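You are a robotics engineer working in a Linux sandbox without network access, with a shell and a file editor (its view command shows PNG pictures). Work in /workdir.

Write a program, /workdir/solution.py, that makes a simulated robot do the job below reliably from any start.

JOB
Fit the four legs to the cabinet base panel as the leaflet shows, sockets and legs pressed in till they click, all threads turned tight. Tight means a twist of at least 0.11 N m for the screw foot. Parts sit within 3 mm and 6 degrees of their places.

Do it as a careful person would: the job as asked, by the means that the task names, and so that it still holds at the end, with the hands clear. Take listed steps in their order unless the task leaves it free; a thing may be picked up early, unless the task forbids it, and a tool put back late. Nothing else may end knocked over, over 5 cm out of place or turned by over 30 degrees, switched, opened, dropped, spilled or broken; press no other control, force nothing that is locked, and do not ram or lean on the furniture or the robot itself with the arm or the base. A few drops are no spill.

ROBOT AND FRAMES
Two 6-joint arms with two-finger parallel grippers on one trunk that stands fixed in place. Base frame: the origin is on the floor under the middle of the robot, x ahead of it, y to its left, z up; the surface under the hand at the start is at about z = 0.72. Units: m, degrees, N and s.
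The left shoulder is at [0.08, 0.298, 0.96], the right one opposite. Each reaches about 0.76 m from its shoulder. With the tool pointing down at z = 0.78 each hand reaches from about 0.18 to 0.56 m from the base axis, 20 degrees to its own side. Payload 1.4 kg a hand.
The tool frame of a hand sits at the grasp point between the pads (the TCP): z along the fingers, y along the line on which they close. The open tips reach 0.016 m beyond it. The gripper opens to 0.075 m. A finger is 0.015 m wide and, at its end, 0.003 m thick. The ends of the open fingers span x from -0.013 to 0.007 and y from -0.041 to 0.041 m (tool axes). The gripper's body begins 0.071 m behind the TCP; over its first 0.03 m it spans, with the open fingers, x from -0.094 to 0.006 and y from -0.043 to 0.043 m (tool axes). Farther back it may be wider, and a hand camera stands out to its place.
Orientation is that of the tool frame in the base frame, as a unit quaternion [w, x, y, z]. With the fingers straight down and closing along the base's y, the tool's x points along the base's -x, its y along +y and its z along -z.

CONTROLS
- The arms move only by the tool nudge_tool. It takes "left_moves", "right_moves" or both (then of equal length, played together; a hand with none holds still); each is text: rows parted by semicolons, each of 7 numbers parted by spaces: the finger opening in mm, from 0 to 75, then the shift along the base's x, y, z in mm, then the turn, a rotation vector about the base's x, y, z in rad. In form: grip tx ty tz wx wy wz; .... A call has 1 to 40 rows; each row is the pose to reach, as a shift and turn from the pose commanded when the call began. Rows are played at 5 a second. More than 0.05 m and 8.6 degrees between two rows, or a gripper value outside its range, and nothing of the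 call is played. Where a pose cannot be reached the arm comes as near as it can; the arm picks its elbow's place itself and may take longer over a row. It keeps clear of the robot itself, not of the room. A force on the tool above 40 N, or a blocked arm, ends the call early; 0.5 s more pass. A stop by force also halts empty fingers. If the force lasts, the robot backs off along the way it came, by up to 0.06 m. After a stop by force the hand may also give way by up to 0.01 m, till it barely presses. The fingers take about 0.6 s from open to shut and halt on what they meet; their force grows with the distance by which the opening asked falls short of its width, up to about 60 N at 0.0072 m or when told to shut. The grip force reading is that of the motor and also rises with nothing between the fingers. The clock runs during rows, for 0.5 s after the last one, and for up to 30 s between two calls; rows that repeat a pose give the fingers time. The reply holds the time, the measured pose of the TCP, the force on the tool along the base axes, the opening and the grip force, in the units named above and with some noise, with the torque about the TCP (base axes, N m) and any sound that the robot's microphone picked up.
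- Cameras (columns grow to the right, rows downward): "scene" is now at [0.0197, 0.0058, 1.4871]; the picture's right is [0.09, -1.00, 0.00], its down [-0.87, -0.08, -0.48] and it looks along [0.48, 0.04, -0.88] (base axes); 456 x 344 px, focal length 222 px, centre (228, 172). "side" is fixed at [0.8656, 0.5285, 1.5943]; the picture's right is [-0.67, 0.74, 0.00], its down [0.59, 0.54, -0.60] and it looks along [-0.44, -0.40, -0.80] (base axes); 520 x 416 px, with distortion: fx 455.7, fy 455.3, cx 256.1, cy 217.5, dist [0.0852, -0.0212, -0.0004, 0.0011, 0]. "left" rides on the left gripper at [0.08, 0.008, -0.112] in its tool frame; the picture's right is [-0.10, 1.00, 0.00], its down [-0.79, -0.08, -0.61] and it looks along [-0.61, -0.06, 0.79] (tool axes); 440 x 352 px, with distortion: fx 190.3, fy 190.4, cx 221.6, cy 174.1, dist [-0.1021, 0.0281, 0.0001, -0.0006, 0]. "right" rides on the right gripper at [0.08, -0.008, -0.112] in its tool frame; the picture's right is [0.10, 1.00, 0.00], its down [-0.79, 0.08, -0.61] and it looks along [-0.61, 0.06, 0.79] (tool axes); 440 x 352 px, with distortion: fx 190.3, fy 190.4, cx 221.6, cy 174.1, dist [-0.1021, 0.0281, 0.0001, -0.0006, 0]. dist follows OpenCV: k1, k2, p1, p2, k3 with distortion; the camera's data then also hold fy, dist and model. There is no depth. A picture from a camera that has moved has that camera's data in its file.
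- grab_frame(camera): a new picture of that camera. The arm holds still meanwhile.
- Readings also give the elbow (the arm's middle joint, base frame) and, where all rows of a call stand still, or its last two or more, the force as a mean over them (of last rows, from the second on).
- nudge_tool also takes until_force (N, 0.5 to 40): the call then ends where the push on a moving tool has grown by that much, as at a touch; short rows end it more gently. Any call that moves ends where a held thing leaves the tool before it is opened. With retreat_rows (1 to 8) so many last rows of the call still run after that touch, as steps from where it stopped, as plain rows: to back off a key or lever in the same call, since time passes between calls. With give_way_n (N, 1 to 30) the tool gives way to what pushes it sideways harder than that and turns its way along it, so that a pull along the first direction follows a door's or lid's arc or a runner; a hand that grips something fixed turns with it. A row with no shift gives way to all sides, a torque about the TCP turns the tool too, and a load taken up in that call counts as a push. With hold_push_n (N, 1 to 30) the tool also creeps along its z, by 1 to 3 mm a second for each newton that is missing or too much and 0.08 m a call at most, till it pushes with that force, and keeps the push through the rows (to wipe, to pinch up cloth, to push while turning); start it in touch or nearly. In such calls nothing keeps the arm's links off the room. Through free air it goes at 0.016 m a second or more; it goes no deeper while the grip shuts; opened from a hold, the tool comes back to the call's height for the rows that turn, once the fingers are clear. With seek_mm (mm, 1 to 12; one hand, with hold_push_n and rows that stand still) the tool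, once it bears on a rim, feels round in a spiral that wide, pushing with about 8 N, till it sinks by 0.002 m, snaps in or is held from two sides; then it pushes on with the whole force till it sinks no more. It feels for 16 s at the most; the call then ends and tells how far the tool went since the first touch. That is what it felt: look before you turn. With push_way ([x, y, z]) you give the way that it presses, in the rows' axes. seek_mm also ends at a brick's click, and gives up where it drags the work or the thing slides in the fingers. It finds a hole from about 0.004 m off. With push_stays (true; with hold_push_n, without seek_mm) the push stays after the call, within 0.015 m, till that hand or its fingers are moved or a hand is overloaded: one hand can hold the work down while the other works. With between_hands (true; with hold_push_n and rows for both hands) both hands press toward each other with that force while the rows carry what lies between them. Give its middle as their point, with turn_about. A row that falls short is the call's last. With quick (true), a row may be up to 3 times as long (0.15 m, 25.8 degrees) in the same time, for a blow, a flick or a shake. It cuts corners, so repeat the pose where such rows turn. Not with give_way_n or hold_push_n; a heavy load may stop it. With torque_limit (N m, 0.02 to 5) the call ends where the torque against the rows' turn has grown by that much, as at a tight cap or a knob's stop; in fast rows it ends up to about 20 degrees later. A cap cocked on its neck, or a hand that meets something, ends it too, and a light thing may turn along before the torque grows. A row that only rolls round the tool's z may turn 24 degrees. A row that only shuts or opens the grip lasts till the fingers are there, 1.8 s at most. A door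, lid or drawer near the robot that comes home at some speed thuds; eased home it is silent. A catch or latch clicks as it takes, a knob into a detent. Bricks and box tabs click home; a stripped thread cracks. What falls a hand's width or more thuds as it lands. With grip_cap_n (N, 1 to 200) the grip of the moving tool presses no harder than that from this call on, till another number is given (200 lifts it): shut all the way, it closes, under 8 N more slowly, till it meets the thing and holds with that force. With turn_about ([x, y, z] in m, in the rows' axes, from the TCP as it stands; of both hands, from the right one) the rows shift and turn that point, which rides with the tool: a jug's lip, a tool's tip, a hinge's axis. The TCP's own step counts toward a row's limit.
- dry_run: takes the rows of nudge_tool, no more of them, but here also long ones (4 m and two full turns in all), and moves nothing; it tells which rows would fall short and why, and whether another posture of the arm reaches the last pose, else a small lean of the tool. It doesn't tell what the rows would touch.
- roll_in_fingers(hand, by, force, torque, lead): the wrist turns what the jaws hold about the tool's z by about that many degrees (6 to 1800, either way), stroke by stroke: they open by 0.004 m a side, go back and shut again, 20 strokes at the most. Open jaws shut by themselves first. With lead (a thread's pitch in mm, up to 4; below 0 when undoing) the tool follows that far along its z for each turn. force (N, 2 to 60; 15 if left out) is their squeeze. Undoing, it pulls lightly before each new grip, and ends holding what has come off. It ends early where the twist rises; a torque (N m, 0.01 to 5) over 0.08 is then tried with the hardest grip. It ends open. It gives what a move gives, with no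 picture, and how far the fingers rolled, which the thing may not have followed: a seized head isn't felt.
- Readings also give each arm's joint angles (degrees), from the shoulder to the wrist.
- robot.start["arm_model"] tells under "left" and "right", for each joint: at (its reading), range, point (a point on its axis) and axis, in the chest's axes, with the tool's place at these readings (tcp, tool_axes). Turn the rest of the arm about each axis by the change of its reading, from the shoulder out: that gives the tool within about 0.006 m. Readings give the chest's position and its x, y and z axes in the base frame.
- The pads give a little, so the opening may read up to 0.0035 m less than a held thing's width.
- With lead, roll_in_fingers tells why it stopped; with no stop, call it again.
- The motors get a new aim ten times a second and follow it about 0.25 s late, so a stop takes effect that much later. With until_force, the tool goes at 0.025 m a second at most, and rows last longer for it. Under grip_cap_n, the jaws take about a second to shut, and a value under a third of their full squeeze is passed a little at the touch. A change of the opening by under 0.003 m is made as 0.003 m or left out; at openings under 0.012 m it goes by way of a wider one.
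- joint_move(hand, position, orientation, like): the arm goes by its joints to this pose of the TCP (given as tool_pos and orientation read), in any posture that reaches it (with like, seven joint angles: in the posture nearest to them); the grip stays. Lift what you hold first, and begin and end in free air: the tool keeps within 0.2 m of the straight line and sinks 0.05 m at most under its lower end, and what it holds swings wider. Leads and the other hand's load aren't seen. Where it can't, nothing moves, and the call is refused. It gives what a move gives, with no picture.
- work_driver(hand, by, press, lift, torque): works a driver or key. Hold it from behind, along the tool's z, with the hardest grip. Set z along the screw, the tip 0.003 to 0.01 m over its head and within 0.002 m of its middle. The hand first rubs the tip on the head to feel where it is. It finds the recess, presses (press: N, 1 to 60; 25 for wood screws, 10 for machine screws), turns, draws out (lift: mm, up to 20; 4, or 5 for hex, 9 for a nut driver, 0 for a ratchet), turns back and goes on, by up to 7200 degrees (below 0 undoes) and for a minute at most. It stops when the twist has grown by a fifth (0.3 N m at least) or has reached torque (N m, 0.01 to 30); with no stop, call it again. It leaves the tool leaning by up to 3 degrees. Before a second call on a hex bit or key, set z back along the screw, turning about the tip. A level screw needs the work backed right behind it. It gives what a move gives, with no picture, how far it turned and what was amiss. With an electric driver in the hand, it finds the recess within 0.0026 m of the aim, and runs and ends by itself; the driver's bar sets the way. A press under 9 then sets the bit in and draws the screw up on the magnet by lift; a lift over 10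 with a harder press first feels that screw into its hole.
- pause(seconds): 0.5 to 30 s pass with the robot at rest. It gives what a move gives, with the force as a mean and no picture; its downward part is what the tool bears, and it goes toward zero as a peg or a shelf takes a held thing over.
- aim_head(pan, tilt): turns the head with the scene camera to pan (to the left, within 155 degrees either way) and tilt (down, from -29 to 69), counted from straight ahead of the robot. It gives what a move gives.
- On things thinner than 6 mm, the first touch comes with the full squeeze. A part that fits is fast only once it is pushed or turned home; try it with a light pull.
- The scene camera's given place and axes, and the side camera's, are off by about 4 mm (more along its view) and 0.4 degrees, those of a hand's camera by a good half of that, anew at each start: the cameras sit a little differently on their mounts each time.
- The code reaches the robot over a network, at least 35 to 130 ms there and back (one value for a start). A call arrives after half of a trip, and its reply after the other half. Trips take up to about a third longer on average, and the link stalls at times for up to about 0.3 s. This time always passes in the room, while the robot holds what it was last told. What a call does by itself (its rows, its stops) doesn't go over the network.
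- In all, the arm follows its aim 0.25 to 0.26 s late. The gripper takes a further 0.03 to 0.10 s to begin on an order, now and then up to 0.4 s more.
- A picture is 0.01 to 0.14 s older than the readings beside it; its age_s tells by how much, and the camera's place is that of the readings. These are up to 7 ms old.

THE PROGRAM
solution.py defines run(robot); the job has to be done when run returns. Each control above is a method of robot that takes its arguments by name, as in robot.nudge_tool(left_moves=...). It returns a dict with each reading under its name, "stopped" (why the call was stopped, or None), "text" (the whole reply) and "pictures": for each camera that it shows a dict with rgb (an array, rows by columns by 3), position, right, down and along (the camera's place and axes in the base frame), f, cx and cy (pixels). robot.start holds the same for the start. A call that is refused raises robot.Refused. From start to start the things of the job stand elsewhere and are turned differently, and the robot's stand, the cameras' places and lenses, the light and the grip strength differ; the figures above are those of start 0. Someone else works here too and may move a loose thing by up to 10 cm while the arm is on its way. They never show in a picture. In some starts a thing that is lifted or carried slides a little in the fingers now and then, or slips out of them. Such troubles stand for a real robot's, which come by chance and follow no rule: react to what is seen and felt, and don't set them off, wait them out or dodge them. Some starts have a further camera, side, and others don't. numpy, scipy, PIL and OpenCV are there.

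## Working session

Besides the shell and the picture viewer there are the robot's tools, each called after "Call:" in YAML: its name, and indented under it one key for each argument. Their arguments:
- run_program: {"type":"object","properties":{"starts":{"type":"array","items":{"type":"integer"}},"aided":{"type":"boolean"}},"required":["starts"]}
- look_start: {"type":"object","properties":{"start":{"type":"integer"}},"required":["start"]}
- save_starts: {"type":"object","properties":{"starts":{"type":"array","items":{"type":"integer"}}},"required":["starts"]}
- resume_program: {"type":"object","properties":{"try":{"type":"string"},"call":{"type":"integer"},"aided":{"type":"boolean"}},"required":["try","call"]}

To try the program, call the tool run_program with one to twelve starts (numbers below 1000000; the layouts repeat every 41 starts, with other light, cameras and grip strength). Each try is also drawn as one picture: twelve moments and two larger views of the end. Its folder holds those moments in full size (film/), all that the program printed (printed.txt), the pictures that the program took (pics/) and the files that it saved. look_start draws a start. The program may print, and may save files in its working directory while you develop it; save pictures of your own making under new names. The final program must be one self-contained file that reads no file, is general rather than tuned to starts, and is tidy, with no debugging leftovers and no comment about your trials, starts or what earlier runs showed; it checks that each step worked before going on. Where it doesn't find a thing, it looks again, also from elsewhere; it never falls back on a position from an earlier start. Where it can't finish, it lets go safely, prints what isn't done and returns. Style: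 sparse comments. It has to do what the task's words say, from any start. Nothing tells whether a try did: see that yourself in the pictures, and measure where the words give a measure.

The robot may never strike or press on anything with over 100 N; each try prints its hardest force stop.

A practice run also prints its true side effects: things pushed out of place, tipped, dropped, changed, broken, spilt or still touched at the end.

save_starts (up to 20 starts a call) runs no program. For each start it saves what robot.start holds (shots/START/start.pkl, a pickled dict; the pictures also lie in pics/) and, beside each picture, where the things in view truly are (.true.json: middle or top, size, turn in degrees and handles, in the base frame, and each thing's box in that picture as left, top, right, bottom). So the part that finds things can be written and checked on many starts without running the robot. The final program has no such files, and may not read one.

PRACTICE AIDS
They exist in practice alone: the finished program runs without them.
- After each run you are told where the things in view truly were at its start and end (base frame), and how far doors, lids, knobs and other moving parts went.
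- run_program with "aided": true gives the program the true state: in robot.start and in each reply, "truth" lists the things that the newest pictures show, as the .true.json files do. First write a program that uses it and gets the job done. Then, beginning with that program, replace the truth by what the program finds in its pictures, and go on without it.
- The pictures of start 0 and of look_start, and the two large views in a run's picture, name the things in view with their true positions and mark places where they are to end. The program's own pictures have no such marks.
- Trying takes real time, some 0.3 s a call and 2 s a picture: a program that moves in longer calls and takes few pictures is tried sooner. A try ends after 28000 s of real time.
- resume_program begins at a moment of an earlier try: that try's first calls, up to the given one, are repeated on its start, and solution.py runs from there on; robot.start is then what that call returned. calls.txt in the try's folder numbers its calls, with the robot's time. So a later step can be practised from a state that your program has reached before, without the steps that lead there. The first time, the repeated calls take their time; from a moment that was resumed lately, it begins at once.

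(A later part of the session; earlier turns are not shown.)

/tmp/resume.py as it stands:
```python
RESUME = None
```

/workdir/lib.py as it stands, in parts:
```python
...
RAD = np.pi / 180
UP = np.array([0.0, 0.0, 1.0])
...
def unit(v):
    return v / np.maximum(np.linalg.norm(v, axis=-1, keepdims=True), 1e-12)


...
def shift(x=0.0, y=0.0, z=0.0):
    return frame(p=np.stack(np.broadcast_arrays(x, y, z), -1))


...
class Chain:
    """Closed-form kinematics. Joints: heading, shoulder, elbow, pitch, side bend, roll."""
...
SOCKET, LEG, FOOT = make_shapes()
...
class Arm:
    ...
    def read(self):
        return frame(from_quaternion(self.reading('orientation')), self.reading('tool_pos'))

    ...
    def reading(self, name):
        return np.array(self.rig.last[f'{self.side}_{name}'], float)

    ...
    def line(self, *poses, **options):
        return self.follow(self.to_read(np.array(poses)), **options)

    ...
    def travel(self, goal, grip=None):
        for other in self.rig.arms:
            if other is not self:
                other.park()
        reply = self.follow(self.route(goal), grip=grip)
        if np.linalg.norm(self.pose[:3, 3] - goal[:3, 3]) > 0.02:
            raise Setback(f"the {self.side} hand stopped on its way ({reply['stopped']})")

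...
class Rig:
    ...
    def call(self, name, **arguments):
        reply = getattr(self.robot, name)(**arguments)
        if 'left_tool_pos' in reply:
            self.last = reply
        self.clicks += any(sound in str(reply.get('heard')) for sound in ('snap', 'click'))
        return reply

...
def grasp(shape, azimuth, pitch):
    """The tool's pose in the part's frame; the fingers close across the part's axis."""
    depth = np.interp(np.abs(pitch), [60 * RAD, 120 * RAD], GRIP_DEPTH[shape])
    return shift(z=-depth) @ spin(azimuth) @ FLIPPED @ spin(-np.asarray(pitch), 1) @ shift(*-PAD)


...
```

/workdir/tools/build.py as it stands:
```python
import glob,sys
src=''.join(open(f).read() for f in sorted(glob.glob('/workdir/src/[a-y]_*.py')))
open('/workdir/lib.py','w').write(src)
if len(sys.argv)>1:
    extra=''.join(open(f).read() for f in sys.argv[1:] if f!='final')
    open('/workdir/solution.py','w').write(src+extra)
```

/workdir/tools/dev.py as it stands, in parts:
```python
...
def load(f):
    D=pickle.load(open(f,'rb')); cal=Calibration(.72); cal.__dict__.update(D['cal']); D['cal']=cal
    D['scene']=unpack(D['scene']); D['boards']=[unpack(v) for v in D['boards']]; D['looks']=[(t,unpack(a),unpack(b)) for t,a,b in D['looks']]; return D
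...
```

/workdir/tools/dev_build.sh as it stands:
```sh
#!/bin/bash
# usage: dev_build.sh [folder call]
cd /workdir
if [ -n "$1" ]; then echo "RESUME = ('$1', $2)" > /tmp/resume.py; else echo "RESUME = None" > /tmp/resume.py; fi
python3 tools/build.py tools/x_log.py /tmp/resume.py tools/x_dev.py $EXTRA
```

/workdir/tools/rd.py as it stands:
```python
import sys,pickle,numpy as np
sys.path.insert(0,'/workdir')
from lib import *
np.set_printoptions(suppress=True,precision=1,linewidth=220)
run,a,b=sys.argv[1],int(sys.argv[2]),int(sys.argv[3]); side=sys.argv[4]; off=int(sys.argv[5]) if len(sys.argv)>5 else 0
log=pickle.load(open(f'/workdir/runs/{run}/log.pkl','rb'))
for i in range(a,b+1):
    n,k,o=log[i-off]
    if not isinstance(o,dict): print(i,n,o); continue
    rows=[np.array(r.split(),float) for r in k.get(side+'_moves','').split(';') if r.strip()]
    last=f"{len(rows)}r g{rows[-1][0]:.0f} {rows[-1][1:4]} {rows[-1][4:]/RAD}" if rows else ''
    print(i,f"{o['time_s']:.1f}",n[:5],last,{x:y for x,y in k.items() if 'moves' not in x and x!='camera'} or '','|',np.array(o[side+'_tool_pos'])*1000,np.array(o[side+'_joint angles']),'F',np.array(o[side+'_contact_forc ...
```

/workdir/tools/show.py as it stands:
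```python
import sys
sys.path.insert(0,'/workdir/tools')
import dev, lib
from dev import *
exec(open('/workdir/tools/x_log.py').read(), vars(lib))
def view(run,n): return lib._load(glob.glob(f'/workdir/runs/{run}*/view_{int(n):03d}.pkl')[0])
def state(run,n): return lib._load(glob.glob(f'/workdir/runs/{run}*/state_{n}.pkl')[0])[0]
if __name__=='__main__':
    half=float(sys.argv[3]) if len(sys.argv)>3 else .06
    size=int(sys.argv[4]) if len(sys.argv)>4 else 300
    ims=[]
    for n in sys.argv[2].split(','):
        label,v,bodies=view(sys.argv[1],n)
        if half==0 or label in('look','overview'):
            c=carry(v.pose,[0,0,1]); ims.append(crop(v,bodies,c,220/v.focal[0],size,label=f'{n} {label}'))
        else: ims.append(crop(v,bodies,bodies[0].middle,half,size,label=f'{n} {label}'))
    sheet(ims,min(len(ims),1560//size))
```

```bash
cd /workdir; python3 - <<'E'
s=open('tools/rd.py').read()
s=s.replace("    rows=[","    if 'time_s' not in o: print(i,n,list(o),o['text'][:150] if 'text' in o else ''); continue\n    rows=[")
open('tools/rd.py','w').write(s)
E
python3 tools/rd.py 020_start152 294 329 right; echo; python3 tools/rd.py 020_start125 436 457 right
```

```text
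294 575.5 nudge   | [  81.3 -523.5 1007. ] [-81.3  -7.4   0.  104.7  75.6  90.9 -13.5] F [ 0.4 -0.7  0.9] w45.4 
295 581.2 nudge 25r g64 [ 518.3  560.2 -108.5] [ -3.4 -57.  139.2]  | [599.8  35.9 899.7] [ 26.2  61.4   0.   40.7  36.2  58.4 -41.1] F [-1.  -0.7  1.1] w64.3 
296 grab_frame ['stopped', 'text', 'taken', 'truth'] taken
297 584.2 nudge 8r g64 [  7.3   4.3 -25.7] [-0.2 -0.1 -0.7] {'until_force': 12} | [606.2  40.2 874.6] [ 26.5  64.3   0.   40.8  32.8  58.9 -40.7] F [ 5.9  2.3 -0.5] w64.3 stopped in row 8 (right hand): the force
298 grab_frame ['stopped', 'text', 'taken', 'truth'] taken
299 585.5 nudge 2r g64 [ 1.   0.4 -0.5] [-0.1  0.1 -0.1]  | [606.9  41.2 876.6] [ 26.6  65.    0.   38.9  34.1  59.1 -40.9] F [-9.  -4.  -0.6] w64.3 
300 586.5 nudge 2r g64 [ 0.7 -0.4 -2.7] [ 0.   0.4 -0.2]  | [607.7  41.  873.4] [ 26.5  65.4   0.   38.8  33.7  59.1 -40.4] F [-7.6 -3.  -0.5] w64.3 
301 588.7 nudge 1r g0 [0. 0. 0.] [0. 0. 0.] {'grip_cap_n': 12} | [609.6  40.1 872.4] [ 26.5  66.1   0.   37.6  34.4  59.5 -40.6] F [8.9 3.7 4. ] w45.6 
302 594.1 nudge 14r g0 [-14.5   6.7  -1.7] [ 11.    6.6 -84.2] {'torque_limit': 0.2} | [592.2  50.7 870.9] [ 39.3  65.4   0.   38.7  35.5 122.   37.2] F [-9.5 -7.4 -2.7] w45.6 
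303 595.2 nudge 1r g64 [0. 0. 0.] [0. 0. 0.]  | [592.1  48.8 872. ] [ 39.3  65.9   0.   37.4  36.9 122.9  38. ] F [-6.2 -5.5 -0.8] w63.6 
304 598.6 nudge 14r g64 [12.8 -9.3  1.2] [-11.   -7.4  84.4]  | [605.4  38.3 871.9] [ 26.4  63.2   0.   43.7  30.6  59.  -40.4] F [-9.7 -3.5 -0.7] w63.6 
305 grab_frame ['stopped', 'text', 'taken', 'truth'] taken
306 grab_frame ['stopped', 'text', 'taken', 'truth'] taken
307 601.7 nudge 3r g64 [1.5 3.3 0.2] [-0.4  0.7  0.8]  | [607.5  42.1 872.7] [ 26.5  66.5   0.   36.7  35.3  58.6 -41.3] F [-11.   -4.2  -0.7] w63.6 
308 602.5 nudge 1r g64 [-0.5 -0.4 -0.4] [ 0.   0.2 -0.1]  | [606.8  41.3 871.2] [ 26.4  66.6   0.   36.6  35.7  58.6 -41.2] F [7.4 4.1 0.9] w63.6 
309 604.5 nudge 1r g0 [0. 0. 0.] [0. 0. 0.] {'grip_cap_n': 12} | [608.   41.8 872.9] [ 26.5  66.4   0.   37.   35.   58.6 -41.3] F [10.9  3.9  2.6] w46.2 
310 609.2 nudge 14r g0 [-13.1   6.6  -1.4] [ 10.7   6.6 -84.2] {'torque_limit': 0.2} | [592.7  54.3 871.7] [ 39.3  64.4   0.   40.9  32.9 121.   36. ] F [-5.7 -2.7 -1.8] w46.0 
311 610.2 nudge 1r g64 [0. 0. 0.] [0. 0. 0.]  | [591.8  49.4 868.3] [ 39.2  65.1   0.   39.9  34.6 122.   36.8] F [6.4 5.4 0.1] w64.0 
312 613.4 nudge 13r g64 [11.9 -7.7  3.9] [-10.9  -7.5  83.5]  | [605.2  39.5 870.8] [ 26.5  63.8   0.   42.5  31.6  59.4 -40.4] F [-13.5  -5.3  -4.7] w64.1 
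313 grab_frame ['stopped', 'text', 'taken', 'truth'] taken
314 grab_frame ['stopped', 'text', 'taken', 'truth'] taken
315 616.6 nudge 3r g64 [5.2 8.1 1.5] [0.1 0.2 0.5]  | [618.7  50.4 883.2] [ 26.7  69.1   0.   30.7  35.7  58.8 -40.8] F [-7.8 -4.2  2. ] w64.2 
316 617.8 nudge 3r g64 [ -9.   -2.9 -10.9] [-1.2  2.5 -0.3]  | [603.8  42.5 862.9] [ 27.   69.2   0.   32.3  39.2  60.  -40.1] F [12.9  3.4 -0.8] w64.1 
317 619.3 nudge 3r g64 [5.  4.9 9.5] [ 1.8 -2.2  0.8]  | [608.6  50.2 877.3] [ 27.   67.4   0.   34.6  35.3  58.2 -40.4] F [-9.7 -4.2 -0.3] w64.0 
318 621.3 nudge 1r g0 [0. 0. 0.] [0. 0. 0.] {'grip_cap_n': 12} | [610.3  48.5 875.2] [ 26.8  67.1   0.   35.7  34.3  58.4 -40.9] F [11.9  3.6  2.9] w46.3 
319 626.3 nudge 14r g0 [-12.8   4.7  -1.7] [ 11.    6.8 -84.2] {'torque_limit': 0.2} | [592.8  62.6 874.2] [ 40.1  64.9   0.   40.3  31.9 121.8  36. ] F [-7.8 -5.  -2.7] w46.1 
320 627.3 nudge 1r g64 [0. 0. 0.] [0. 0. 0.]  | [592.9  57.3 874.5] [ 40.   64.9   0.   40.   32.9 123.1  36.6] F [-5.5 -4.4 -0.5] w64.1 
321 630.7 nudge 14r g64 [ 13.5 -10.1  -2.6] [-12.4  -6.3  82.9]  | [607.5  45.2 870.3] [ 27.   65.4   0.   39.9  32.   59.8 -40.1] F [-10.5  -3.8  -0.2] w64.1 
322 grab_frame ['stopped', 'text', 'taken', 'truth'] taken
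323 grab_frame ['stopped', 'text', 'taken', 'truth'] taken
324 634.7 nudge 4r g64 [ 4.4 10.9  1.1] [0.  0.9 0.9]  | [617.1  53.1 872.7] [ 27.3  70.4   0.   29.9  35.9  60.  -40.2] F [-5.6 -3.3  1.2] w64.1 stopped in row 4 (right hand): the force
325 635.8 nudge 3r g64 [-5.7  3.  -1.2] [-0.3  2.1  0.6]  | [594.9  41.2 821.4] [ 27.2  72.4   0.   33.6  38.3  60.  -40.1] F [-4.2 -1.5 -4.3] w64.1 stopped in row 1 (right hand): the force
326 637.1 nudge 5r g64 [14.7 14.9 50.3] [ 3.6 -5.4  0.8]  | [607.7  49.  853.7] [ 27.4  70.4   0.   32.6  36.4  60.2 -40.3] F [11.   5.5 -0.4] w64.1 stopped in row 4 (right hand): the force
327 639.3 nudge 1r g0 [0. 0. 0.] [0. 0. 0.] {'grip_cap_n': 12} | [612.5  48.2 860.3] [ 27.3  69.9   0.   32.5  35.7  60.8 -40.3] F [-8.3 -5.5  2.2] w40.8 
328 640.3 nudge 1r g54 [0. 0. 0.] [0. 0. 0.] {'grip_cap_n': 200} | [608.3  48.7 854.3] [ 27.4  70.3   0.   32.8  36.2  60.3 -40.5] F [ 8.   4.3 -0.7] w53.6 
329 641.5 nudge 6r g54 [-1.  -0.5 39.9] [-0.  0. -0.] {'until_force': 20} | [607.2  46.6 857.7] [ 27.3  70.    0.   32.3  37.5  60.4 -40.5] F [10.5  5.6  0.1] w53.6 stopped in row 2 (right hand): the force

436 800.0 nudge 14r g64 [  1.1  -2.4 -11.2] [11.3 -2.  74.5]  | [ 552.7 -152.1  875.1] [ 10.1  62.8   0.   34.1  78.2  55.9 -71.1] F [5.  1.  1.4] w64.2 
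437 grab_frame ['stopped', 'text', 'taken', 'truth'] taken
438 802.4 nudge 8r g64 [  2.7  -1.7 -30.2] [ 0.2  0.5 -0.3] {'until_force': 12} | [ 555.  -153.   846.2] [  9.9  64.2   0.   38.2  73.4  55.6 -70.9] F [ 1.4 -0.5  0. ] w64.2 stopped in row 8 (right hand): the force
439 803.2 nudge 1r g64 [ 0.2 -0.5 -0.7] [-0.1 -0.2  0.1]  | [ 555.8 -153.   846.5] [  9.9  64.2   0.   38.   73.3  55.6 -70.9] F [8.5 0.7 0.4] w64.2 
440 804.0 nudge 1r g64 [-0.4 -0.5 -0.9] [-0.  -0.1  0. ]  | [ 554.9 -153.1  845.2] [  9.9  62.8   0.   41.   71.4  55.6 -70.9] F [10.9  0.2  0. ] w64.2 
441 805.1 nudge 2r g64 [ 0.2 -0.4  0. ] [-0.1  0.2  0.1]  | [ 553.9 -153.9  845.1] [  9.9  64.    0.   38.7  73.4  55.6 -71.4] F [11.   0.2 -0.2] w64.2 
442 grab_frame ['stopped', 'text', 'taken', 'truth'] taken
443 grab_frame ['stopped', 'text', 'taken', 'truth'] taken
444 807.0 nudge 2r g64 [5.1 1.5 3.1] [ 0.3 -0.8 -0.2]  | [ 560.1 -152.3  848.7] [  9.9  64.8   0.   36.3  73.6  55.7 -71. ] F [ 4.7 -0.4  1.3] w64.2 
445 807.8 nudge 1r g64 [-0.9 -0.1 -0.4] [-0.   0.1  0.2]  | [ 559.2 -152.9  847.1] [  9.8  64.4   0.   37.5  73.   55.7 -71.1] F [-2.4 -0.3 -1.1] w64.2 
446 808.6 nudge 1r g64 [-0.3  0.3  0.7] [-0.   0.1  0.2]  | [ 559.6 -152.2  848.5] [ 10.   65.1   0.   35.8  74.2  55.7 -71.5] F [4.8 1.2 0.5] w64.2 
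447 810.6 nudge 1r g0 [0. 0. 0.] [0. 0. 0.] {'grip_cap_n': 12} | [ 559.9 -152.   848.4] [ 10.   64.7   0.   36.6  73.5  55.7 -71.3] F [-4.4 -0.3  0.9] w46.2 
448 815.2 nudge 20r g0 [-3.2  3.5 -2.8] [ -13.3   -2.5 -134.4] {'torque_limit': 0.2} | [ 555.5 -145.4  843.7] [ 23.1  62.6   0.   41.2  70.3 121.7  70. ] F [9.9 5.5 3.1] w46.4 
449 816.3 nudge 1r g64 [0. 0. 0.] [0. 0. 0.]  | [ 555.4 -147.3  843.8] [ 23.1  62.5   0.   41.7  70.  122.4  70. ] F [3.7 2.  0.1] w64.5 
450 820.9 nudge 20r g64 [ 1.8 -5.1  1.8] [ 13.6   1.9 134.1]  | [ 558.1 -153.2  849.3] [  9.6  64.4   0.   37.3  73.6  54.8 -71.5] F [10.2  1.5  5.8] w64.2 
451 grab_frame ['stopped', 'text', 'taken', 'truth'] taken
452 grab_frame ['stopped', 'text', 'taken', 'truth'] taken
453 823.7 nudge 2r g64 [-1.4  3.2 -4.7] [-1.2  0.2  0.5]  | [ 570.  -143.9  859.2] [  9.9  63.1   0.   38.1  69.8  53.5 -70.4] F [ 5.2 -2.9 16.1] w64.0 
454 824.9 nudge 3r g64 [-13.3  -6.2 -14.5] [-3.3  3.7  0.8]  | [ 567.  -143.9  853.9] [ 10.3  64.4   0.   36.4  71.5  54.3 -70.6] F [ 4.9 -4.9 25.9] w63.8 
455 826.1 nudge 3r g64 [-10.3  -6.2  -9.1] [-2.1  2.5  0.5]  | [ 565.6 -144.2  849.7] [ 10.3  65.1   0.   36.   72.1  54.6 -70.8] F [ 5.3 -4.2 30.8] w63.8 
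456 831.7 nudge 1r g0 [0. 0. 0.] [0. 0. 0.] {'grip_cap_n': 12} | [ 551.8 -141.2  849.7] [ 10.5  64.8   0.   36.8  74.6  53.1 -71.7] F [ 0.  -1.3 30.3] w25.1 
457 832.7 nudge 1r g50 [0. 0. 0.] [0. 0. 0.] {'grip_cap_n': 200} | [ 561.6 -141.7  849.7] [ 10.5  65.2   0.   36.   72.9  53.7 -71.7] F [ 4.  -2.5 29.7] w49.7 
```

```bash
cd /workdir; cat > tools/t40.py <<'E'
import sys,pickle,glob,numpy as np,re
sys.path.insert(0,'/workdir')
np.set_printoptions(suppress=True,precision=1,linewidth=220)
D=[]
for f in sorted(glob.glob('runs/01[5-9]*/log.pkl')+glob.glob('runs/020*/log.pkl')):
    try: log=pickle.load(open(f,'rb'))
    except Exception as e: continue
    prev=None
    for n,k,o in log:
        if not isinstance(o,dict) or 'time_s' not in o: continue
        for side in('left','right'):
            if prev and side+'_moves' in k and len(k)==1:
                rows=[np.array(r.split(),float) for r in k[side+'_moves'].split(';') if r.strip()]
                if np.abs(rows[-1][1:4]).max()<2.5 and np.abs(rows[-1][4:]).max()<.02 and abs(rows[-1][0]-prev[side+'_gripper_width']*1000)<3 and rows[-1][0]>0:
                    d=(np.array(o[side+'_tool_pos'])-prev[side+'_tool_pos'])*1000-rows[-1][1:4]
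                    D.append((o[side+'_joint angles'][3],np.linalg.norm(d),np.linalg.norm(o[side+'_contact_force'])))
        prev=o
D=np.array(D); print(len(D))
for a,b in zip([0,37,40,43,46,50,55,60,70,80,100],[37,40,43,46,50,55,60,70,80,100,180]):
    m=(D[:,0]>=a)&(D[:,0]<b)
    if m.any(): print(a,b,m.sum(),'miss',np.percentile(D[m,1],[50,90,100]),'F',np.percentile(D[m,2],[50,90,100]))
log=pickle.load(open('runs/020_start152/log.pkl','rb'))
m=log[0][2]['arm_model']['right']; print(m['range'])
from lib import *
c=Chain(m,np.array(log[0][2]['chest position'])); print(c.crook/RAD,c.upper,c.fore,c.neck,c.reach,c.base,c.offset)
E
python3 tools/t40.py
```

```text
1174
0 37 42 miss [1.2 3.1 3.9] F [ 6.5 10.2 13. ]
37 40 45 miss [1.1 2.5 3.1] F [ 4.1  9.6 12.1]
40 43 67 miss [1.1 2.3 3.3] F [ 7.3 11.4 13.3]
43 46 97 miss [1.2 2.3 3.4] F [ 6.9 12.1 13.8]
46 50 144 miss [1.  2.4 3.6] F [ 5.8 11.2 13.6]
50 55 74 miss [1.  2.2 3.5] F [ 6.  10.3 13.2]
55 60 92 miss [1.1 2.  3.3] F [ 5.   9.2 11.7]
60 70 167 miss [1.1 1.9 2.8] F [ 4.4  8.9 10.9]
70 80 124 miss [0.9 1.5 3.4] F [ 4.1  8.  12. ]
80 100 172 miss [0.9 1.6 2.5] F [ 3.1  5.7 12. ]
100 180 150 miss [0.8 1.5 3. ] F [ 2.4  5.9 16.5]
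[[-148.0, 173.0], [-88.0, 118.0], [0.0, 0.0], [2.0, 175.0], [-88.0, 88.0], [2.0, 178.0], [-118.0, 118.0]]
13.754054718087911 0.2640476093434667 0.25225084737221404 0.07401094167157574 [ 0.  -0.   0.2] [ 0.1 -0.3  1. ] 0.020000999975001262
```

```bash
cd /workdir; cat > /tmp/exp1.py <<'E'

def work(rig):
    foot = [p for p in rig.parts if p.seat is not None and not p.fast][0]
    arm = rig.arms[1]
    def tool(azimuth, pitch, dx=0):
        d = unit((foot.middle - arm.chain.base) * [1, 1, 0])
        return shift(*(-dx * d + 0.05 * UP)) @ foot.pose @ grasp(FOOT, azimuth, pitch)
    def watch(label, n=14):
        P, I = [], []
        for i in range(n):
            pic = rig.call('grab_frame', camera='right')['pictures']['right']
            P.append(pic['position']); I.append(np.asarray(pic['rgb'], np.float32).mean(2)[20:170, 120:320].copy())
            time.sleep(0.15)
        P = np.array(P) * 1000
        S = np.array([cv2.phaseCorrelate(I[-1], a)[0] for a in I])
        print(label, arm.reading('joint angles'), '\n  read', np.linalg.norm(P - P[-1], axis=1).round(1), '\n  px', S[:, 1].round(1))
    for dx in (0, 0.02, 0.05):
        arm.travel(tool(405 * RAD, 45 * RAD, dx), 0.064)
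        watch(f'travel {dx}', 8)
        arm.line(*tool(np.linspace(405, 325, 30) * RAD, 45 * RAD, dx))
        arm.line(*tool(np.linspace(325, 405, 30) * RAD, 45 * RAD, dx))
        watch(f'stroke {dx}')
E
EXTRA=/tmp/exp1.py tools/dev_build.sh 020_start152 293
```

```text
(no output)
```

Call:
resume_program:
  try: "runs/020_start152"
  call: 293
  aided: true

```text
start 152: the program ran to its end; ended at 620 s after 76 calls; force stops 0; side effects: none; picture: runs/021_start152/film.png
truly, at the start (base frame, m): cabinet base panel middle [0.54, -0.1, 0.729], turned -90.0 degrees; leg socket middle [0.425, 0.103, 0.743], turned -31.0 degrees; leg socket middle [0.555, 0.157, 0.756], turned 0.0 degrees; leg socket middle [0.555, -0.357, 0.756], turned -180.0 degrees; leg socket middle [0.455, -0.284, 0.746], turned 83.0 degrees; cabinet leg middle [0.475, 0.333, 0.767], turned 0.0 degrees; cabinet leg middle [0.555, 0.333, 0.767], turned 0.0 degrees; cabinet leg middle [0.468, -0.639, 0.736], turned 0.0 degrees; cabinet leg middle [0.475, -0.533, 0.767], turned -180.0 degrees; screw foot middle [0.475, 0.245, 0.744], turned 0.0 degrees; screw foot middle [0.555, 0.245, 0.744], turned 0.0 degrees; screw foot middle [0.378, -0.556, 0.737], turned -98.0 degrees; screw foot middle [0.475, -0.445, 0.744], turned -180.0 degrees; pine parts board middle [0.515, 0.245, 0.733], turned 0.0 degrees; brown parts board middle [0.515, -0.445, 0.733], turned -180.0 degrees
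truly, at the end (base frame, m): cabinet base panel middle [0.541, -0.1, 0.729], turned -90.0 degrees; leg socket middle [0.603, 0.03, 0.747], turned 90.0 degrees; leg socket middle [0.479, 0.03, 0.747], turned -90.0 degrees; leg socket middle [0.602, -0.23, 0.747], turned -90.0 degrees; leg socket middle [0.478, -0.23, 0.747], turned -89.0 degrees; cabinet leg middle [0.479, 0.03, 0.786], turned 120.0 degrees; cabinet leg middle [0.603, 0.03, 0.786], turned -50.0 degrees; cabinet leg middle [0.602, -0.23, 0.786], turned 128.0 degrees; cabinet leg middle [0.478, -0.23, 0.786], turned 90.0 degrees; screw foot middle [0.475, 0.245, 0.744], turned 0.0 degrees; screw foot middle [0.603, 0.03, 0.834], turned 30.0 degrees; screw foot middle [0.378, -0.556, 0.737], turned -98.0 degrees; screw foot middle [0.475, -0.445, 0.744], turned -180.0 degrees; pine parts board middle [0.515, 0.245, 0.733], turned 0.0 degrees; cabinet leaflet middle [0.783, -0.19, 0.853], turned -86.0 degrees; blue plug middle [0.23, 0.688, 0.738], turned -180.0 degrees
travel 0 [ 26.3  62.2   0.   33.6  42.8  58.6 -41.4] 
  read [1.7 0.3 0.2 0.1 0.1 0.1 0.1 0. ] 
  px [0.7 1.1 0.1 0.1 0.1 0.1 0.  0. ]
stroke 0 [ 26.5  60.4   0.   35.8  39.8  58.9 -40.6] 
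  read [3.2 1.3 1.5 1.6 1.5 0.1 0.1 0.1 0.1 0.1 0.1 0.  0.  0. ] 
  px [  1.7   6.7 -28.8   0.    6.9   0.3  -0.   -0.   -0.   -0.   -0.   -0.   -0.    0. ]
travel 0.02 [ 26.2  54.6   0.   48.2  37.7  58.8 -41.5] 
  read [2.6 2.6 1.2 0.9 0.  0.  0.  0. ] 
  px [-3.8 -0.4 -1.5 -0.4 -0.  -0.  -0.   0. ]
stroke 0.02 [ 26.2  53.4   0.   50.   35.   58.8 -41.2] 
  read [0.2 0.2 0.2 0.2 0.2 0.2 0.1 0.1 0.1 0.1 0.1 0.1 0.  0. ] 
  px [ 0.2  0.1  0.1  0.1  0.1  0.1  0.1  0.1  0.   0.   0.   0.  -0.   0. ]
travel 0.05 [ 26.   45.    0.   65.1  28.9  58.7 -41.4] 
  read [0.2 0.2 0.1 0.1 0.1 0.1 0.  0. ] 
  px [-0. -0. -0. -0. -0. -0. -0. -0.]
stroke 0.05 [ 26.1  44.2   0.   66.6  27.5  58.7 -41.1] 
  read [0.7 0.2 0.1 0.  0.  0.  0.  0.  0.  0.  0.  0.  0.  0. ] 
  px [ 0.4  0.2 -0.  -0.   0.   0.   0.  -0.  -0.  -0.  -0.   0.  -0.   0. ]
```

```bash
cd /workdir; grep -n -A14 "slipped" runs/020_start140/dev.txt | cut -c1-190 | head -20; echo ...; tail -32 runs/020_start140/dev.txt | cut -c1-190; echo; grep -h -B3 -A3 snap runs/020_start130/dev.txt | cut -c1-150 | sed -n '1,8p;40,50p'
```

```text
71:158 322s SETBACK Setback('the leg slipped out of the fingers')
72-159 323s -- state 159 real 662
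73-162 329s overview 0:0.89/422 1:0.98/159 2:0.91/152 missing ['leg']
74-168 347s inspect [0.314, 0.19, 0.742] leg[0.337, 0.191, 0.736]/90 0.80 TRUE[-0.5  0.6  0.4] tilt 90 est 90.0
75-168 347s -- state 168 real 695
76-168 347s PLAN left leg[0.337, 0.191, 0.736]/90 -> 2 leg[0.598, 0.033, 0.786]/0 cost 2.81 pitch 60 tool tilts [31, 60] cpu 5.2
77-170 357s   confirm 0.79/91 [-0.2  0.2 -0.4  0.2 -0.1  0. ] TRUE[-0.3  0.5  0.9] tilt 90 est 89.7
78-173 361s   confirm 0.83/91 [ 0.  -0.  -0.   0.5 -0.2  0.6] TRUE[-0.7  0.7  1.4] tilt 90 est 89.2
79-177 365s   in hand 0.92/65 [ 1.8  0.1 -0.1 -0.2 -1.2  0.4] w 31.4 0:0.94/115 1:0.91/96 TRUE[0.8 0.8 2. ] tilt 90 est 87.9
80-179 370s   in hand 0.89/65 [ 0.  -0.2  0.   0.  -0.  -0. ] w 31.4 0:0.90/211 2:0.64/134 TRUE[-1.6  1.5  0.3] tilt 2 est 0.5
81-181 372s   look 0:0.88/206 2:0.54/107
82-181 372s   in hand 0.92/65 [ 0.1 -0.   0.1  0.   0.  -0. ] w 31.4 0:0.88/206 2:0.54/107 TRUE[-1.   1.7  1. ] tilt 2 est 0.4
83-185 378s   push 4  [-0.5  0.3 25.1] -> [ 0.8 -2.3 -0.7 -1.2 -0.5 -0.5] F [-4.4  3.5  5.7]
84-186 380s   ! {} None snap [-5.9, 7.1, 20.6]
85-186 380s   lean 12 [-0.5 -1.3 -6.5 -1.8 -0.  -0.8] F [-5.9  7.1 20.6] M [ 0.41 -0.19  0.49]
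...
505 984s   twist 319 by 159.6 False M [-0.05 -0.02  0.08] F [-5.3  0.2 -0.6] w 46.8 panel [538.  -97.2  90.3] [(0.832, -79.0, 0)]
511 998s   twist 478 by 159.4 False M [-0.02 -0.06  0.02] F [ 2.  -1.   2.5] w 45.6 panel [538.  -97.2  90.3] [(0.831, 121.0, 0)]
517 1012s   twist 638 by 159.5 False M [-0.04 -0.03  0.06] F [ 4.9 -1.2  1.2] w 46.4 panel [538.2 -97.1  90.4] [(0.83, -38.0, 0)]
523 1026s   twist 797 by 159.3 False M [-0.06  0.05  0.03] F [ 3.2 -0.3  2.9] w 46.6 panel [538.1 -97.2  90.4] [(0.828, 162.0, 0)]
528 1039s   twist 956 by 159.4 False M [-0.06 -0.05 -0.01] F [ 0.9 -0.2  1.6] w 45.6 panel [538.1 -97.2  90.4] [(0.827, 3.0, 0)]
537 1059s   twist 1117 by 160.1 False M [0.1  0.13 0.13] F [-5.9 -1.1 -2.4] w 46.2 panel [538.4 -97.3  90.4] [(0.826, -157.0, 0)]
545 1074s   ! {'torque_limit': 0.2} stopped in row 8 (right hand): the torque grew by the amount asked; the commanded pose is now the measured one None [2.1, 0.3, 0.1]
545 1074s   twist 1139 by 22.1 True M [ 0.01 -0.06  0.  ] F [2.1 0.3 0.1] w 46.6 panel [538.2 -97.3  90.5] [(0.825, -176.0, 0)]
546 1075s   ! {'torque_limit': 0.1} stopped in row 4 (right hand): the torque grew by the amount asked; the commanded pose is now the measured one None [1.6, -0.3, 0.8]
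546 1075s   twist 1139 by 0.6 True M [ 0.   -0.07 -0.06] F [ 1.6 -0.3  0.8] w 46.8 panel [538.2 -97.3  90.5] [(0.825, -177.0, 0)]
548 1076s   thread left -4
549 1078s -- state 549 real 1751
549 1078s PLAN right foot[0.588, -0.433, 0.765]/180 -> None foot[0.365, -0.425, 0.743]/90 cost 11.13 pitch -125 tool tilts [55, 35] cpu 12.1
551 1094s   confirm 0.52/81 [-0.6  0.8 -0.6 -0.  -0.   0.1] TRUE[  1.8  -0.6 -20.3] tilt 0 est 180.0
557 1100s   confirm 0.41/63 [ 0.1 -1.5 -0.1  0.  -0.   0. ] TRUE[  1.6   0.9 -20.2] tilt 0 est 180.0
563 1107s   look 0:0.82/96 2:0.38/98
563 1107s   in hand 0.43/53 [ 2.2  0.  -0.2 -0.1  6.9  0.1] w 46.6 0:0.82/96 2:0.38/98 TRUE[ -1.9   1.9 -20. ] tilt 6 est 167.1
565 1113s   look 2:0.43/90
565 1113s SETBACK Setback('the foot cannot be made out in the hand')
565 1113s -- state 565 real 1813
567 1115s   look 2:0.41/89
567 1115s SETBACK Setback('the foot cannot be made out in the hand')
567 1115s -- state 567 real 1818
569 1117s   look 2:0.41/88
569 1117s SETBACK Setback('the foot cannot be made out in the hand')
569 1117s -- state 569 real 1823
571 1119s   look 2:0.41/88
571 1119s SETBACK Setback('the foot cannot be made out in the hand')
571 1119s -- state 571 real 1827
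573 1122s   look 2:0.41/88
573 1122s SETBACK Setback('the foot cannot be made out in the hand')
574 1125s END real 1838

61 172s   push 9  [-0.1 -0.9  8.8] -> [-0.  -0.8  7.9 -0.9  0.6  0.4] F [-6.2  3.2 11.2]
64 175s   in hand 0.77/88 [-0.   0.   0.   0.  -0.  -0.1] w 39.3 0:0.99/82 1:0.94/34 TRUE[-1.5 -1.6  0.1] tilt 0 est 0.2
68 181s   push 4  [ 1.8  1.3 14.4] -> [ 1.6  1.7 -0.6 -0.3  0.1  0.1] F [-5.1  1.6  5.9]
69 182s   ! {} None snap [-5.1, 2.8, 19.7]
69 182s   lean 12 [-0.4  1.6 -5.  -0.7  0.5 -0. ] F [-5.1  2.8 19.7] M [ 0.39 -0.46  0.18]
70 184s   lean 0 [ 1.3  0.8 -1.2 -0.9  0.3  0. ] F [3.9 0.1 4.9] M [-0.02  0.    0.07]
71 186s   push 1  [ 1.3  0.8 -1.2] -> [ 1.3  0.8 -1.2 -0.9  0.3  0. ] F [0.7 1.8 3.9]
--
--
177 373s   in hand 0.78/55 [-0.   0.  -0.   0.  -0.1  0. ] w 30.9 0:0.92/72 2:0.94/159 TRUE[-2.2 -0.1 -0.5] tilt 0 est 0.1
180 378s   push 4  [ 0.1  0.  25.7] -> [ 1.5  0.   1.2 -1.5 -1.1  0.1] F [-1.8 -0.2  4.7]
181 380s   lean 12 [ 0.4  0.5 -2.5 -2.7 -1.1  0.6] F [-3.8  2.2 16.1] M [ 0.32  0.18 -0.02]
182 382s   ! {} None snap [-0.5, 4.7, 20.3]
182 382s   lean 18 [ 0.6 -2.  -4.7 -3.3 -2.1  0.1] F [-0.5  4.7 20.3] M [ 0.31  0.45 -0.63]
183 384s   lean 0 [ 2.1 -1.4  0.4 -2.6 -2.2  0.1] F [2.5 4.7 0.7] M [-0.39 -0.14 -0.21]
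184 385s   push 1  [ 2.1 -1.4  0.4] -> [ 2.1 -1.6 -0.4 -2.6 -2.   0.2] F [1.2 4.4 4.7]
--
198 412s   in hand 0.81/68 [-0.  0.  0.  0. -0. -0.] w 30.8 0:0.88/187 1:0.98/65 TRUE[-1.8 -1.4  0.8] tilt 1 est 0.5
200 414s   in hand 0.80/68 [-0. -0.  0.  0.  0.  0.] w 30.8 0:0.86/176 1:0.95/59 TRUE[-1.6 -1.9  1.4] tilt 0 est 0.2
```

```bash
cd /workdir; grep -E "inspect|PLAN|SETBACK|places|overview|confirm" runs/020_start140/dev.txt | cut -c1-170 | sed -n '1,200p' | grep -vE "confirm 0\.[6-9]" | tail -32; echo; cat runs/020_start161/dev.txt | grep -E "inspect|PLAN|SETBACK|places|overview" | cut -c1-170 | head -30
```

```text
17 36s inspect [0.388, -0.313, 0.742] socket[0.392, -0.315, 0.739]/0 0.92 TRUE[-0.3 -0.4 -0.3] tilt 0 est 0.0
22 64s inspect [0.378, 0.171, 0.742] socket[0.383, 0.17, 0.74]/0 0.82 TRUE[ 0.   1.  -0.7] tilt 0 est 0.0
28 88s inspect [0.337, 0.379, 0.742] leg[0.365, 0.388, 0.736]/90 0.78 TRUE[-1.   0.9 -0.1] tilt 90 est 90.0
28 88s PLAN left socket[0.551, 0.159, 0.756]/0 -> 2 socket[0.598, 0.032, 0.747]/0 cost 1.79 pitch 35 tool tilts [35, 35] cpu 5.4
51 129s PLAN right socket[0.579, -0.345, 0.755]/0 -> 0 socket[0.599, -0.228, 0.747]/0 cost 0.80 pitch 20 tool tilts [20, 20] cpu 4.3
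77 171s PLAN left socket[0.383, 0.17, 0.74]/0 -> 3 socket[0.475, 0.033, 0.747]/0 cost 0.04 pitch 0 tool tilts [0, 0] cpu 2.5
99 209s PLAN right socket[0.392, -0.315, 0.739]/0 -> 1 socket[0.475, -0.228, 0.747]/0 cost 0.00 pitch 0 tool tilts [0, 0] cpu 0.9
122 244s PLAN left leg[0.365, 0.388, 0.736]/90 -> None leg[0.32, 0.1, 0.736]/90 cost 2.21 pitch 90 tool tilts [4, 0] cpu 9.4
146 297s inspect [0.32, 0.1, 0.742] leg[0.321, 0.102, 0.737]/90 0.75 TRUE[-0.8  0.2 -0.5] tilt 90 est 90.0
146 297s PLAN left leg[0.321, 0.102, 0.737]/90 -> 2 leg[0.599, 0.033, 0.786]/0 cost 2.25 pitch 55 tool tilts [35, 55] cpu 5.2
158 322s SETBACK Setback('the leg slipped out of the fingers')
162 329s overview 0:0.89/422 1:0.98/159 2:0.91/152 missing ['leg']
168 347s inspect [0.314, 0.19, 0.742] leg[0.337, 0.191, 0.736]/90 0.80 TRUE[-0.5  0.6  0.4] tilt 90 est 90.0
168 347s PLAN left leg[0.337, 0.191, 0.736]/90 -> 2 leg[0.598, 0.033, 0.786]/0 cost 2.81 pitch 60 tool tilts [31, 60] cpu 5.2
190 387s PLAN right leg[0.594, -0.52, 0.767]/0 -> 0 leg[0.599, -0.228, 0.786]/0 cost 0.90 pitch 30 tool tilts [30, 30] cpu 3.5
216 428s PLAN left leg[0.551, 0.335, 0.767]/0 -> 3 leg[0.475, 0.033, 0.786]/0 cost 0.23 pitch 15 tool tilts [15, 15] cpu 2.1
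239 465s PLAN right leg[0.514, -0.527, 0.768]/0 -> 1 leg[0.475, -0.228, 0.786]/0 cost 0.21 pitch -5 tool tilts [5, 5] cpu 0.6
265 504s PLAN left foot[0.551, 0.247, 0.744]/0 -> 2 foot[0.6, 0.032, 0.834]/0 cost 2.22 pitch 40 tool tilts [40, 40] cpu 5.2
380 711s PLAN right foot[0.587, -0.432, 0.743]/0 -> 0 foot[0.599, -0.227, 0.834]/0 cost 1.91 pitch -30 tool tilts [30, 30] cpu 3.4
387 729s SETBACK Setback('the foot is not where it was seen')
390 736s overview 0:0.81/502 1:0.98/166 2:0.93/166 missing ['foot']
394 745s inspect [0.582, -0.431, 0.765] foot[0.587, -0.433, 0.765]/180 0.79 TRUE[  0.3  -0.3 -20.9] tilt 0 est 180.0
394 745s PLAN left foot[0.472, 0.247, 0.744]/0 -> 3 foot[0.474, 0.032, 0.834]/0 cost 0.79 pitch -5 tool tilts [5, 5] cpu 14.3
471 911s PLAN right foot[0.507, -0.44, 0.744]/0 -> 1 foot[0.477, -0.227, 0.834]/0 cost 0.26 pitch 0 tool tilts [0, 0] cpu 13.0
549 1078s PLAN right foot[0.588, -0.433, 0.765]/180 -> None foot[0.365, -0.425, 0.743]/90 cost 11.13 pitch -125 tool tilts [55, 35] cpu 12.1
551 1094s   confirm 0.52/81 [-0.6  0.8 -0.6 -0.  -0.   0.1] TRUE[  1.8  -0.6 -20.3] tilt 0 est 180.0
557 1100s   confirm 0.41/63 [ 0.1 -1.5 -0.1  0.  -0.   0. ] TRUE[  1.6   0.9 -20.2] tilt 0 est 180.0
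565 1113s SETBACK Setback('the foot cannot be made out in the hand')
567 1115s SETBACK Setback('the foot cannot be made out in the hand')
569 1117s SETBACK Setback('the foot cannot be made out in the hand')
571 1119s SETBACK Setback('the foot cannot be made out in the hand')
573 1122s SETBACK Setback('the foot cannot be made out in the hand')

4 7s overview 0:0.98/251 1:0.86/166 2:0.81/166 missing ['socket', 'leg', 'foot']
8 18s places 1 llf 0:0.93/166 1:0.88/136 2:0.71/105
13 28s places 2 lsff 0:0.98/181 1:0.89/154 2:0.81/142
17 34s inspect [0.372, -0.254, 0.742] socket[0.37, -0.255, 0.746]/34 0.91 TRUE[-0.3 -0.1 -0.5] tilt 34 est 33.8
22 62s inspect [0.434, 0.15, 0.742] socket[0.433, 0.152, 0.746]/43 0.81 TRUE[-0.6  0.   0.3] tilt 43 est 42.6
27 81s inspect [0.575, 0.158, 0.742] socket[0.566, 0.162, 0.743]/41 0.65 TRUE[ 0.4  0.4 -0.3] tilt 41 est 41.0
31 99s inspect [0.506, 0.454, 0.742] foot[0.51, 0.451, 0.737]/55 0.74 TRUE[0.2 2.1 0.3] tilt 55 est 54.9
38 129s inspect [0.571, -0.517, 0.742] leg[0.552, -0.539, 0.737]/90 0.82 TRUE[-0.1 -0.1 -0.1] tilt 90 est 90.0
38 129s PLAN left socket[0.433, 0.152, 0.746]/43 -> 2 socket[0.553, 0.082, 0.747]/0 cost 0.91 pitch 25 tool tilts [19, 25] cpu 7.1
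59 173s PLAN right socket[0.506, -0.305, 0.756]/0 -> 0 socket[0.554, -0.178, 0.748]/0 cost 0.17 pitch 0 tool tilts [0, 0] cpu 4.7
81 212s PLAN left socket[0.566, 0.162, 0.743]/41 -> 3 socket[0.429, 0.082, 0.748]/0 cost 4.02 pitch 55 tool tilts [14, 55] cpu 2.5
107 256s PLAN right socket[0.37, -0.255, 0.746]/34 -> 1 socket[0.429, -0.179, 0.748]/0 cost 0.29 pitch -15 tool tilts [19, 15] cpu 0.9
129 291s PLAN left leg[0.507, 0.384, 0.768]/0 -> 2 leg[0.554, 0.081, 0.786]/0 cost 0.64 pitch 25 tool tilts [25, 25] cpu 6.2
153 334s PLAN left leg[0.427, 0.384, 0.768]/0 -> 3 leg[0.431, 0.081, 0.786]/0 cost 0.02 pitch 0 tool tilts [0, 0] cpu 4.0
174 370s PLAN right leg[0.427, -0.481, 0.768]/0 -> 1 leg[0.43, -0.18, 0.786]/0 cost 0.00 pitch 0 tool tilts [0, 0] cpu 1.8
196 407s SETBACK Setback('no leg can be brought to its place')
199 414s overview 0:0.83/482 1:0.98/166 2:0.95/166 missing ['leg']
205 433s inspect [0.507, -0.546, 0.743] leg[0.551, -0.539, 0.737]/90 0.79 TRUE[-0.6 -0.4  0.1] tilt 90 est 90.0
205 433s SETBACK Setback('no leg can be brought to its place')
207 439s overview 0:0.83/482 1:0.99/166 2:0.95/166 missing ['leg']
213 458s inspect [0.507, -0.546, 0.743] leg[0.551, -0.539, 0.737]/90 0.79 TRUE[-1.  -0.4  0.2] tilt 90 est 90.0
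213 458s SETBACK Setback('no leg can be brought to its place')
215 464s overview 0:0.83/482 1:0.99/166 2:0.95/166 missing ['leg']
221 483s inspect [0.507, -0.546, 0.743] leg[0.551, -0.539, 0.737]/90 0.77 TRUE[-1.  -0.3  0.1] tilt 90 est 90.0
221 483s SETBACK Setback('no leg can be brought to its place')
223 489s overview 0:0.83/482 1:0.98/166 2:0.95/166 missing ['leg', 'foot']
227 497s places 1 f 0:0.81/252 1:0.98/136 2:0.93/87
232 508s places 2 ff 0:0.86/318 1:0.98/152 2:0.95/142
237 520s inspect [0.502, 0.452, 0.743] foot[0.509, 0.45, 0.737]/53 0.77 TRUE[1.2 2.4 0.2] tilt 55 est 53.5
244 548s inspect [0.505, -0.545, 0.743] leg[0.549, -0.54, 0.737]/90 0.78 TRUE[-0.4 -0.2 -0.4] tilt 90 est 90.0
```

```bash
cd /workdir; ls runs/020_start140/view_3[89]*; sed -n '/^380 /,/^394 /p' runs/020_start140/dev.txt | cut -c1-160; python3 tools/show.py 020_start140 382,387,392,394,551,557 .07 390 ; cp v/a.png v/b.png; cat tools/t38.py; python3 tools/show.py 020_start161 199,205 .12 600
```

```text
runs/020_start140/view_383.pkl
runs/020_start140/view_387.pkl
runs/020_start140/view_390.pkl
runs/020_start140/view_392.pkl
runs/020_start140/view_394.pkl
runs/020_start140/view_397.pkl
380 711s -- state 380 real 1242
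380 711s PLAN right foot[0.587, -0.432, 0.743]/0 -> 0 foot[0.599, -0.227, 0.834]/0 cost 1.91 pitch -30 tool tilts [30, 30] cpu 3.4
383 724s   confirm 0.96/60 [ 0.4 -0.1 -0.2 -0.  -0.  -0.7] TRUE[-0.7 -1.   0.7] tilt 0 est 0.0
387 729s SETBACK Setback('the foot is not where it was seen')
388 731s -- state 388 real 1264
390 736s overview 0:0.81/502 1:0.98/166 2:0.93/166 missing ['foot']
394 745s inspect [0.582, -0.431, 0.765] foot[0.587, -0.433, 0.765]/180 0.79 TRUE[  0.3  -0.3 -20.9] tilt 0 est 180.0
from cases import *
rig=state('018_start75',249); cal=rig.calibration
rig.leaflet=cal.slab(0).surface[:,0].max()+.015,cal.slab(0).middle[1]
print(rig.area,[ (s.middle.round(3),np.arctan2(s.pose[1,0],s.pose[0,0])/RAD) for s in cal.slabs()])
leg=Part(LEG,view('018_start75',249)[2][0].pose,cal); rig.parts.append(leg); print(leg.middle,leg.axis)
arm=rig.arms[1]; tools=leg.pose@GRASPS[LEG]
tilt=angle_between(tools[...,:3,2],-UP); st=arm.strain(tools); ok=(tilt<62*RAD)&np.isfinite(st); print(ok.sum(), np.linalg.norm((leg.middle-arm.chain.base)[:2]))
P=carry(tools[ok],hand_points(.048)); print('room',np.sort(rig.clearance(P,leg).min(-1))[-5:]*1000,'margin',np.sort(rig.margin(P).min(-1))[-5:]*1000)
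c=grasp_costs(rig,leg,leg); print(c.min(),np.isfinite(c).sum())

st=rig.arms[1].chain.slack(arm.joints(tools))/RAD
for i in np.unique(np.argwhere((tilt<70*RAD))[:,0]):
    js=np.flatnonzero(tilt[i]<70*RAD); j=js[st[i,js].argmax()]; print(round(PITCHES[i]/RAD),round(tilt[i,j]/RAD),round(st[i,j]),(arm.joints(tools[i,j])/RAD).round(),end=' | ')Traceback (most recent call last):
  File "/workdir/tools/show.py", line 13, in <module>
    label,v,bodies=view(sys.argv[1],n)
                   ~~~~^^^^^^^^^^^^^^^
  File "/workdir/tools/show.py", line 6, in view
    def view(run,n): return lib._load(glob.glob(f'/workdir/runs/{run}*/view_{int(n):03d}.pkl')[0])
                                      ~~~~~~~~~~~~~~~~~~~~~~~~~~~~~~~~~~~~~~~~~~~~~~~~~~~~~~~~^^^
IndexError: list index out of range
```

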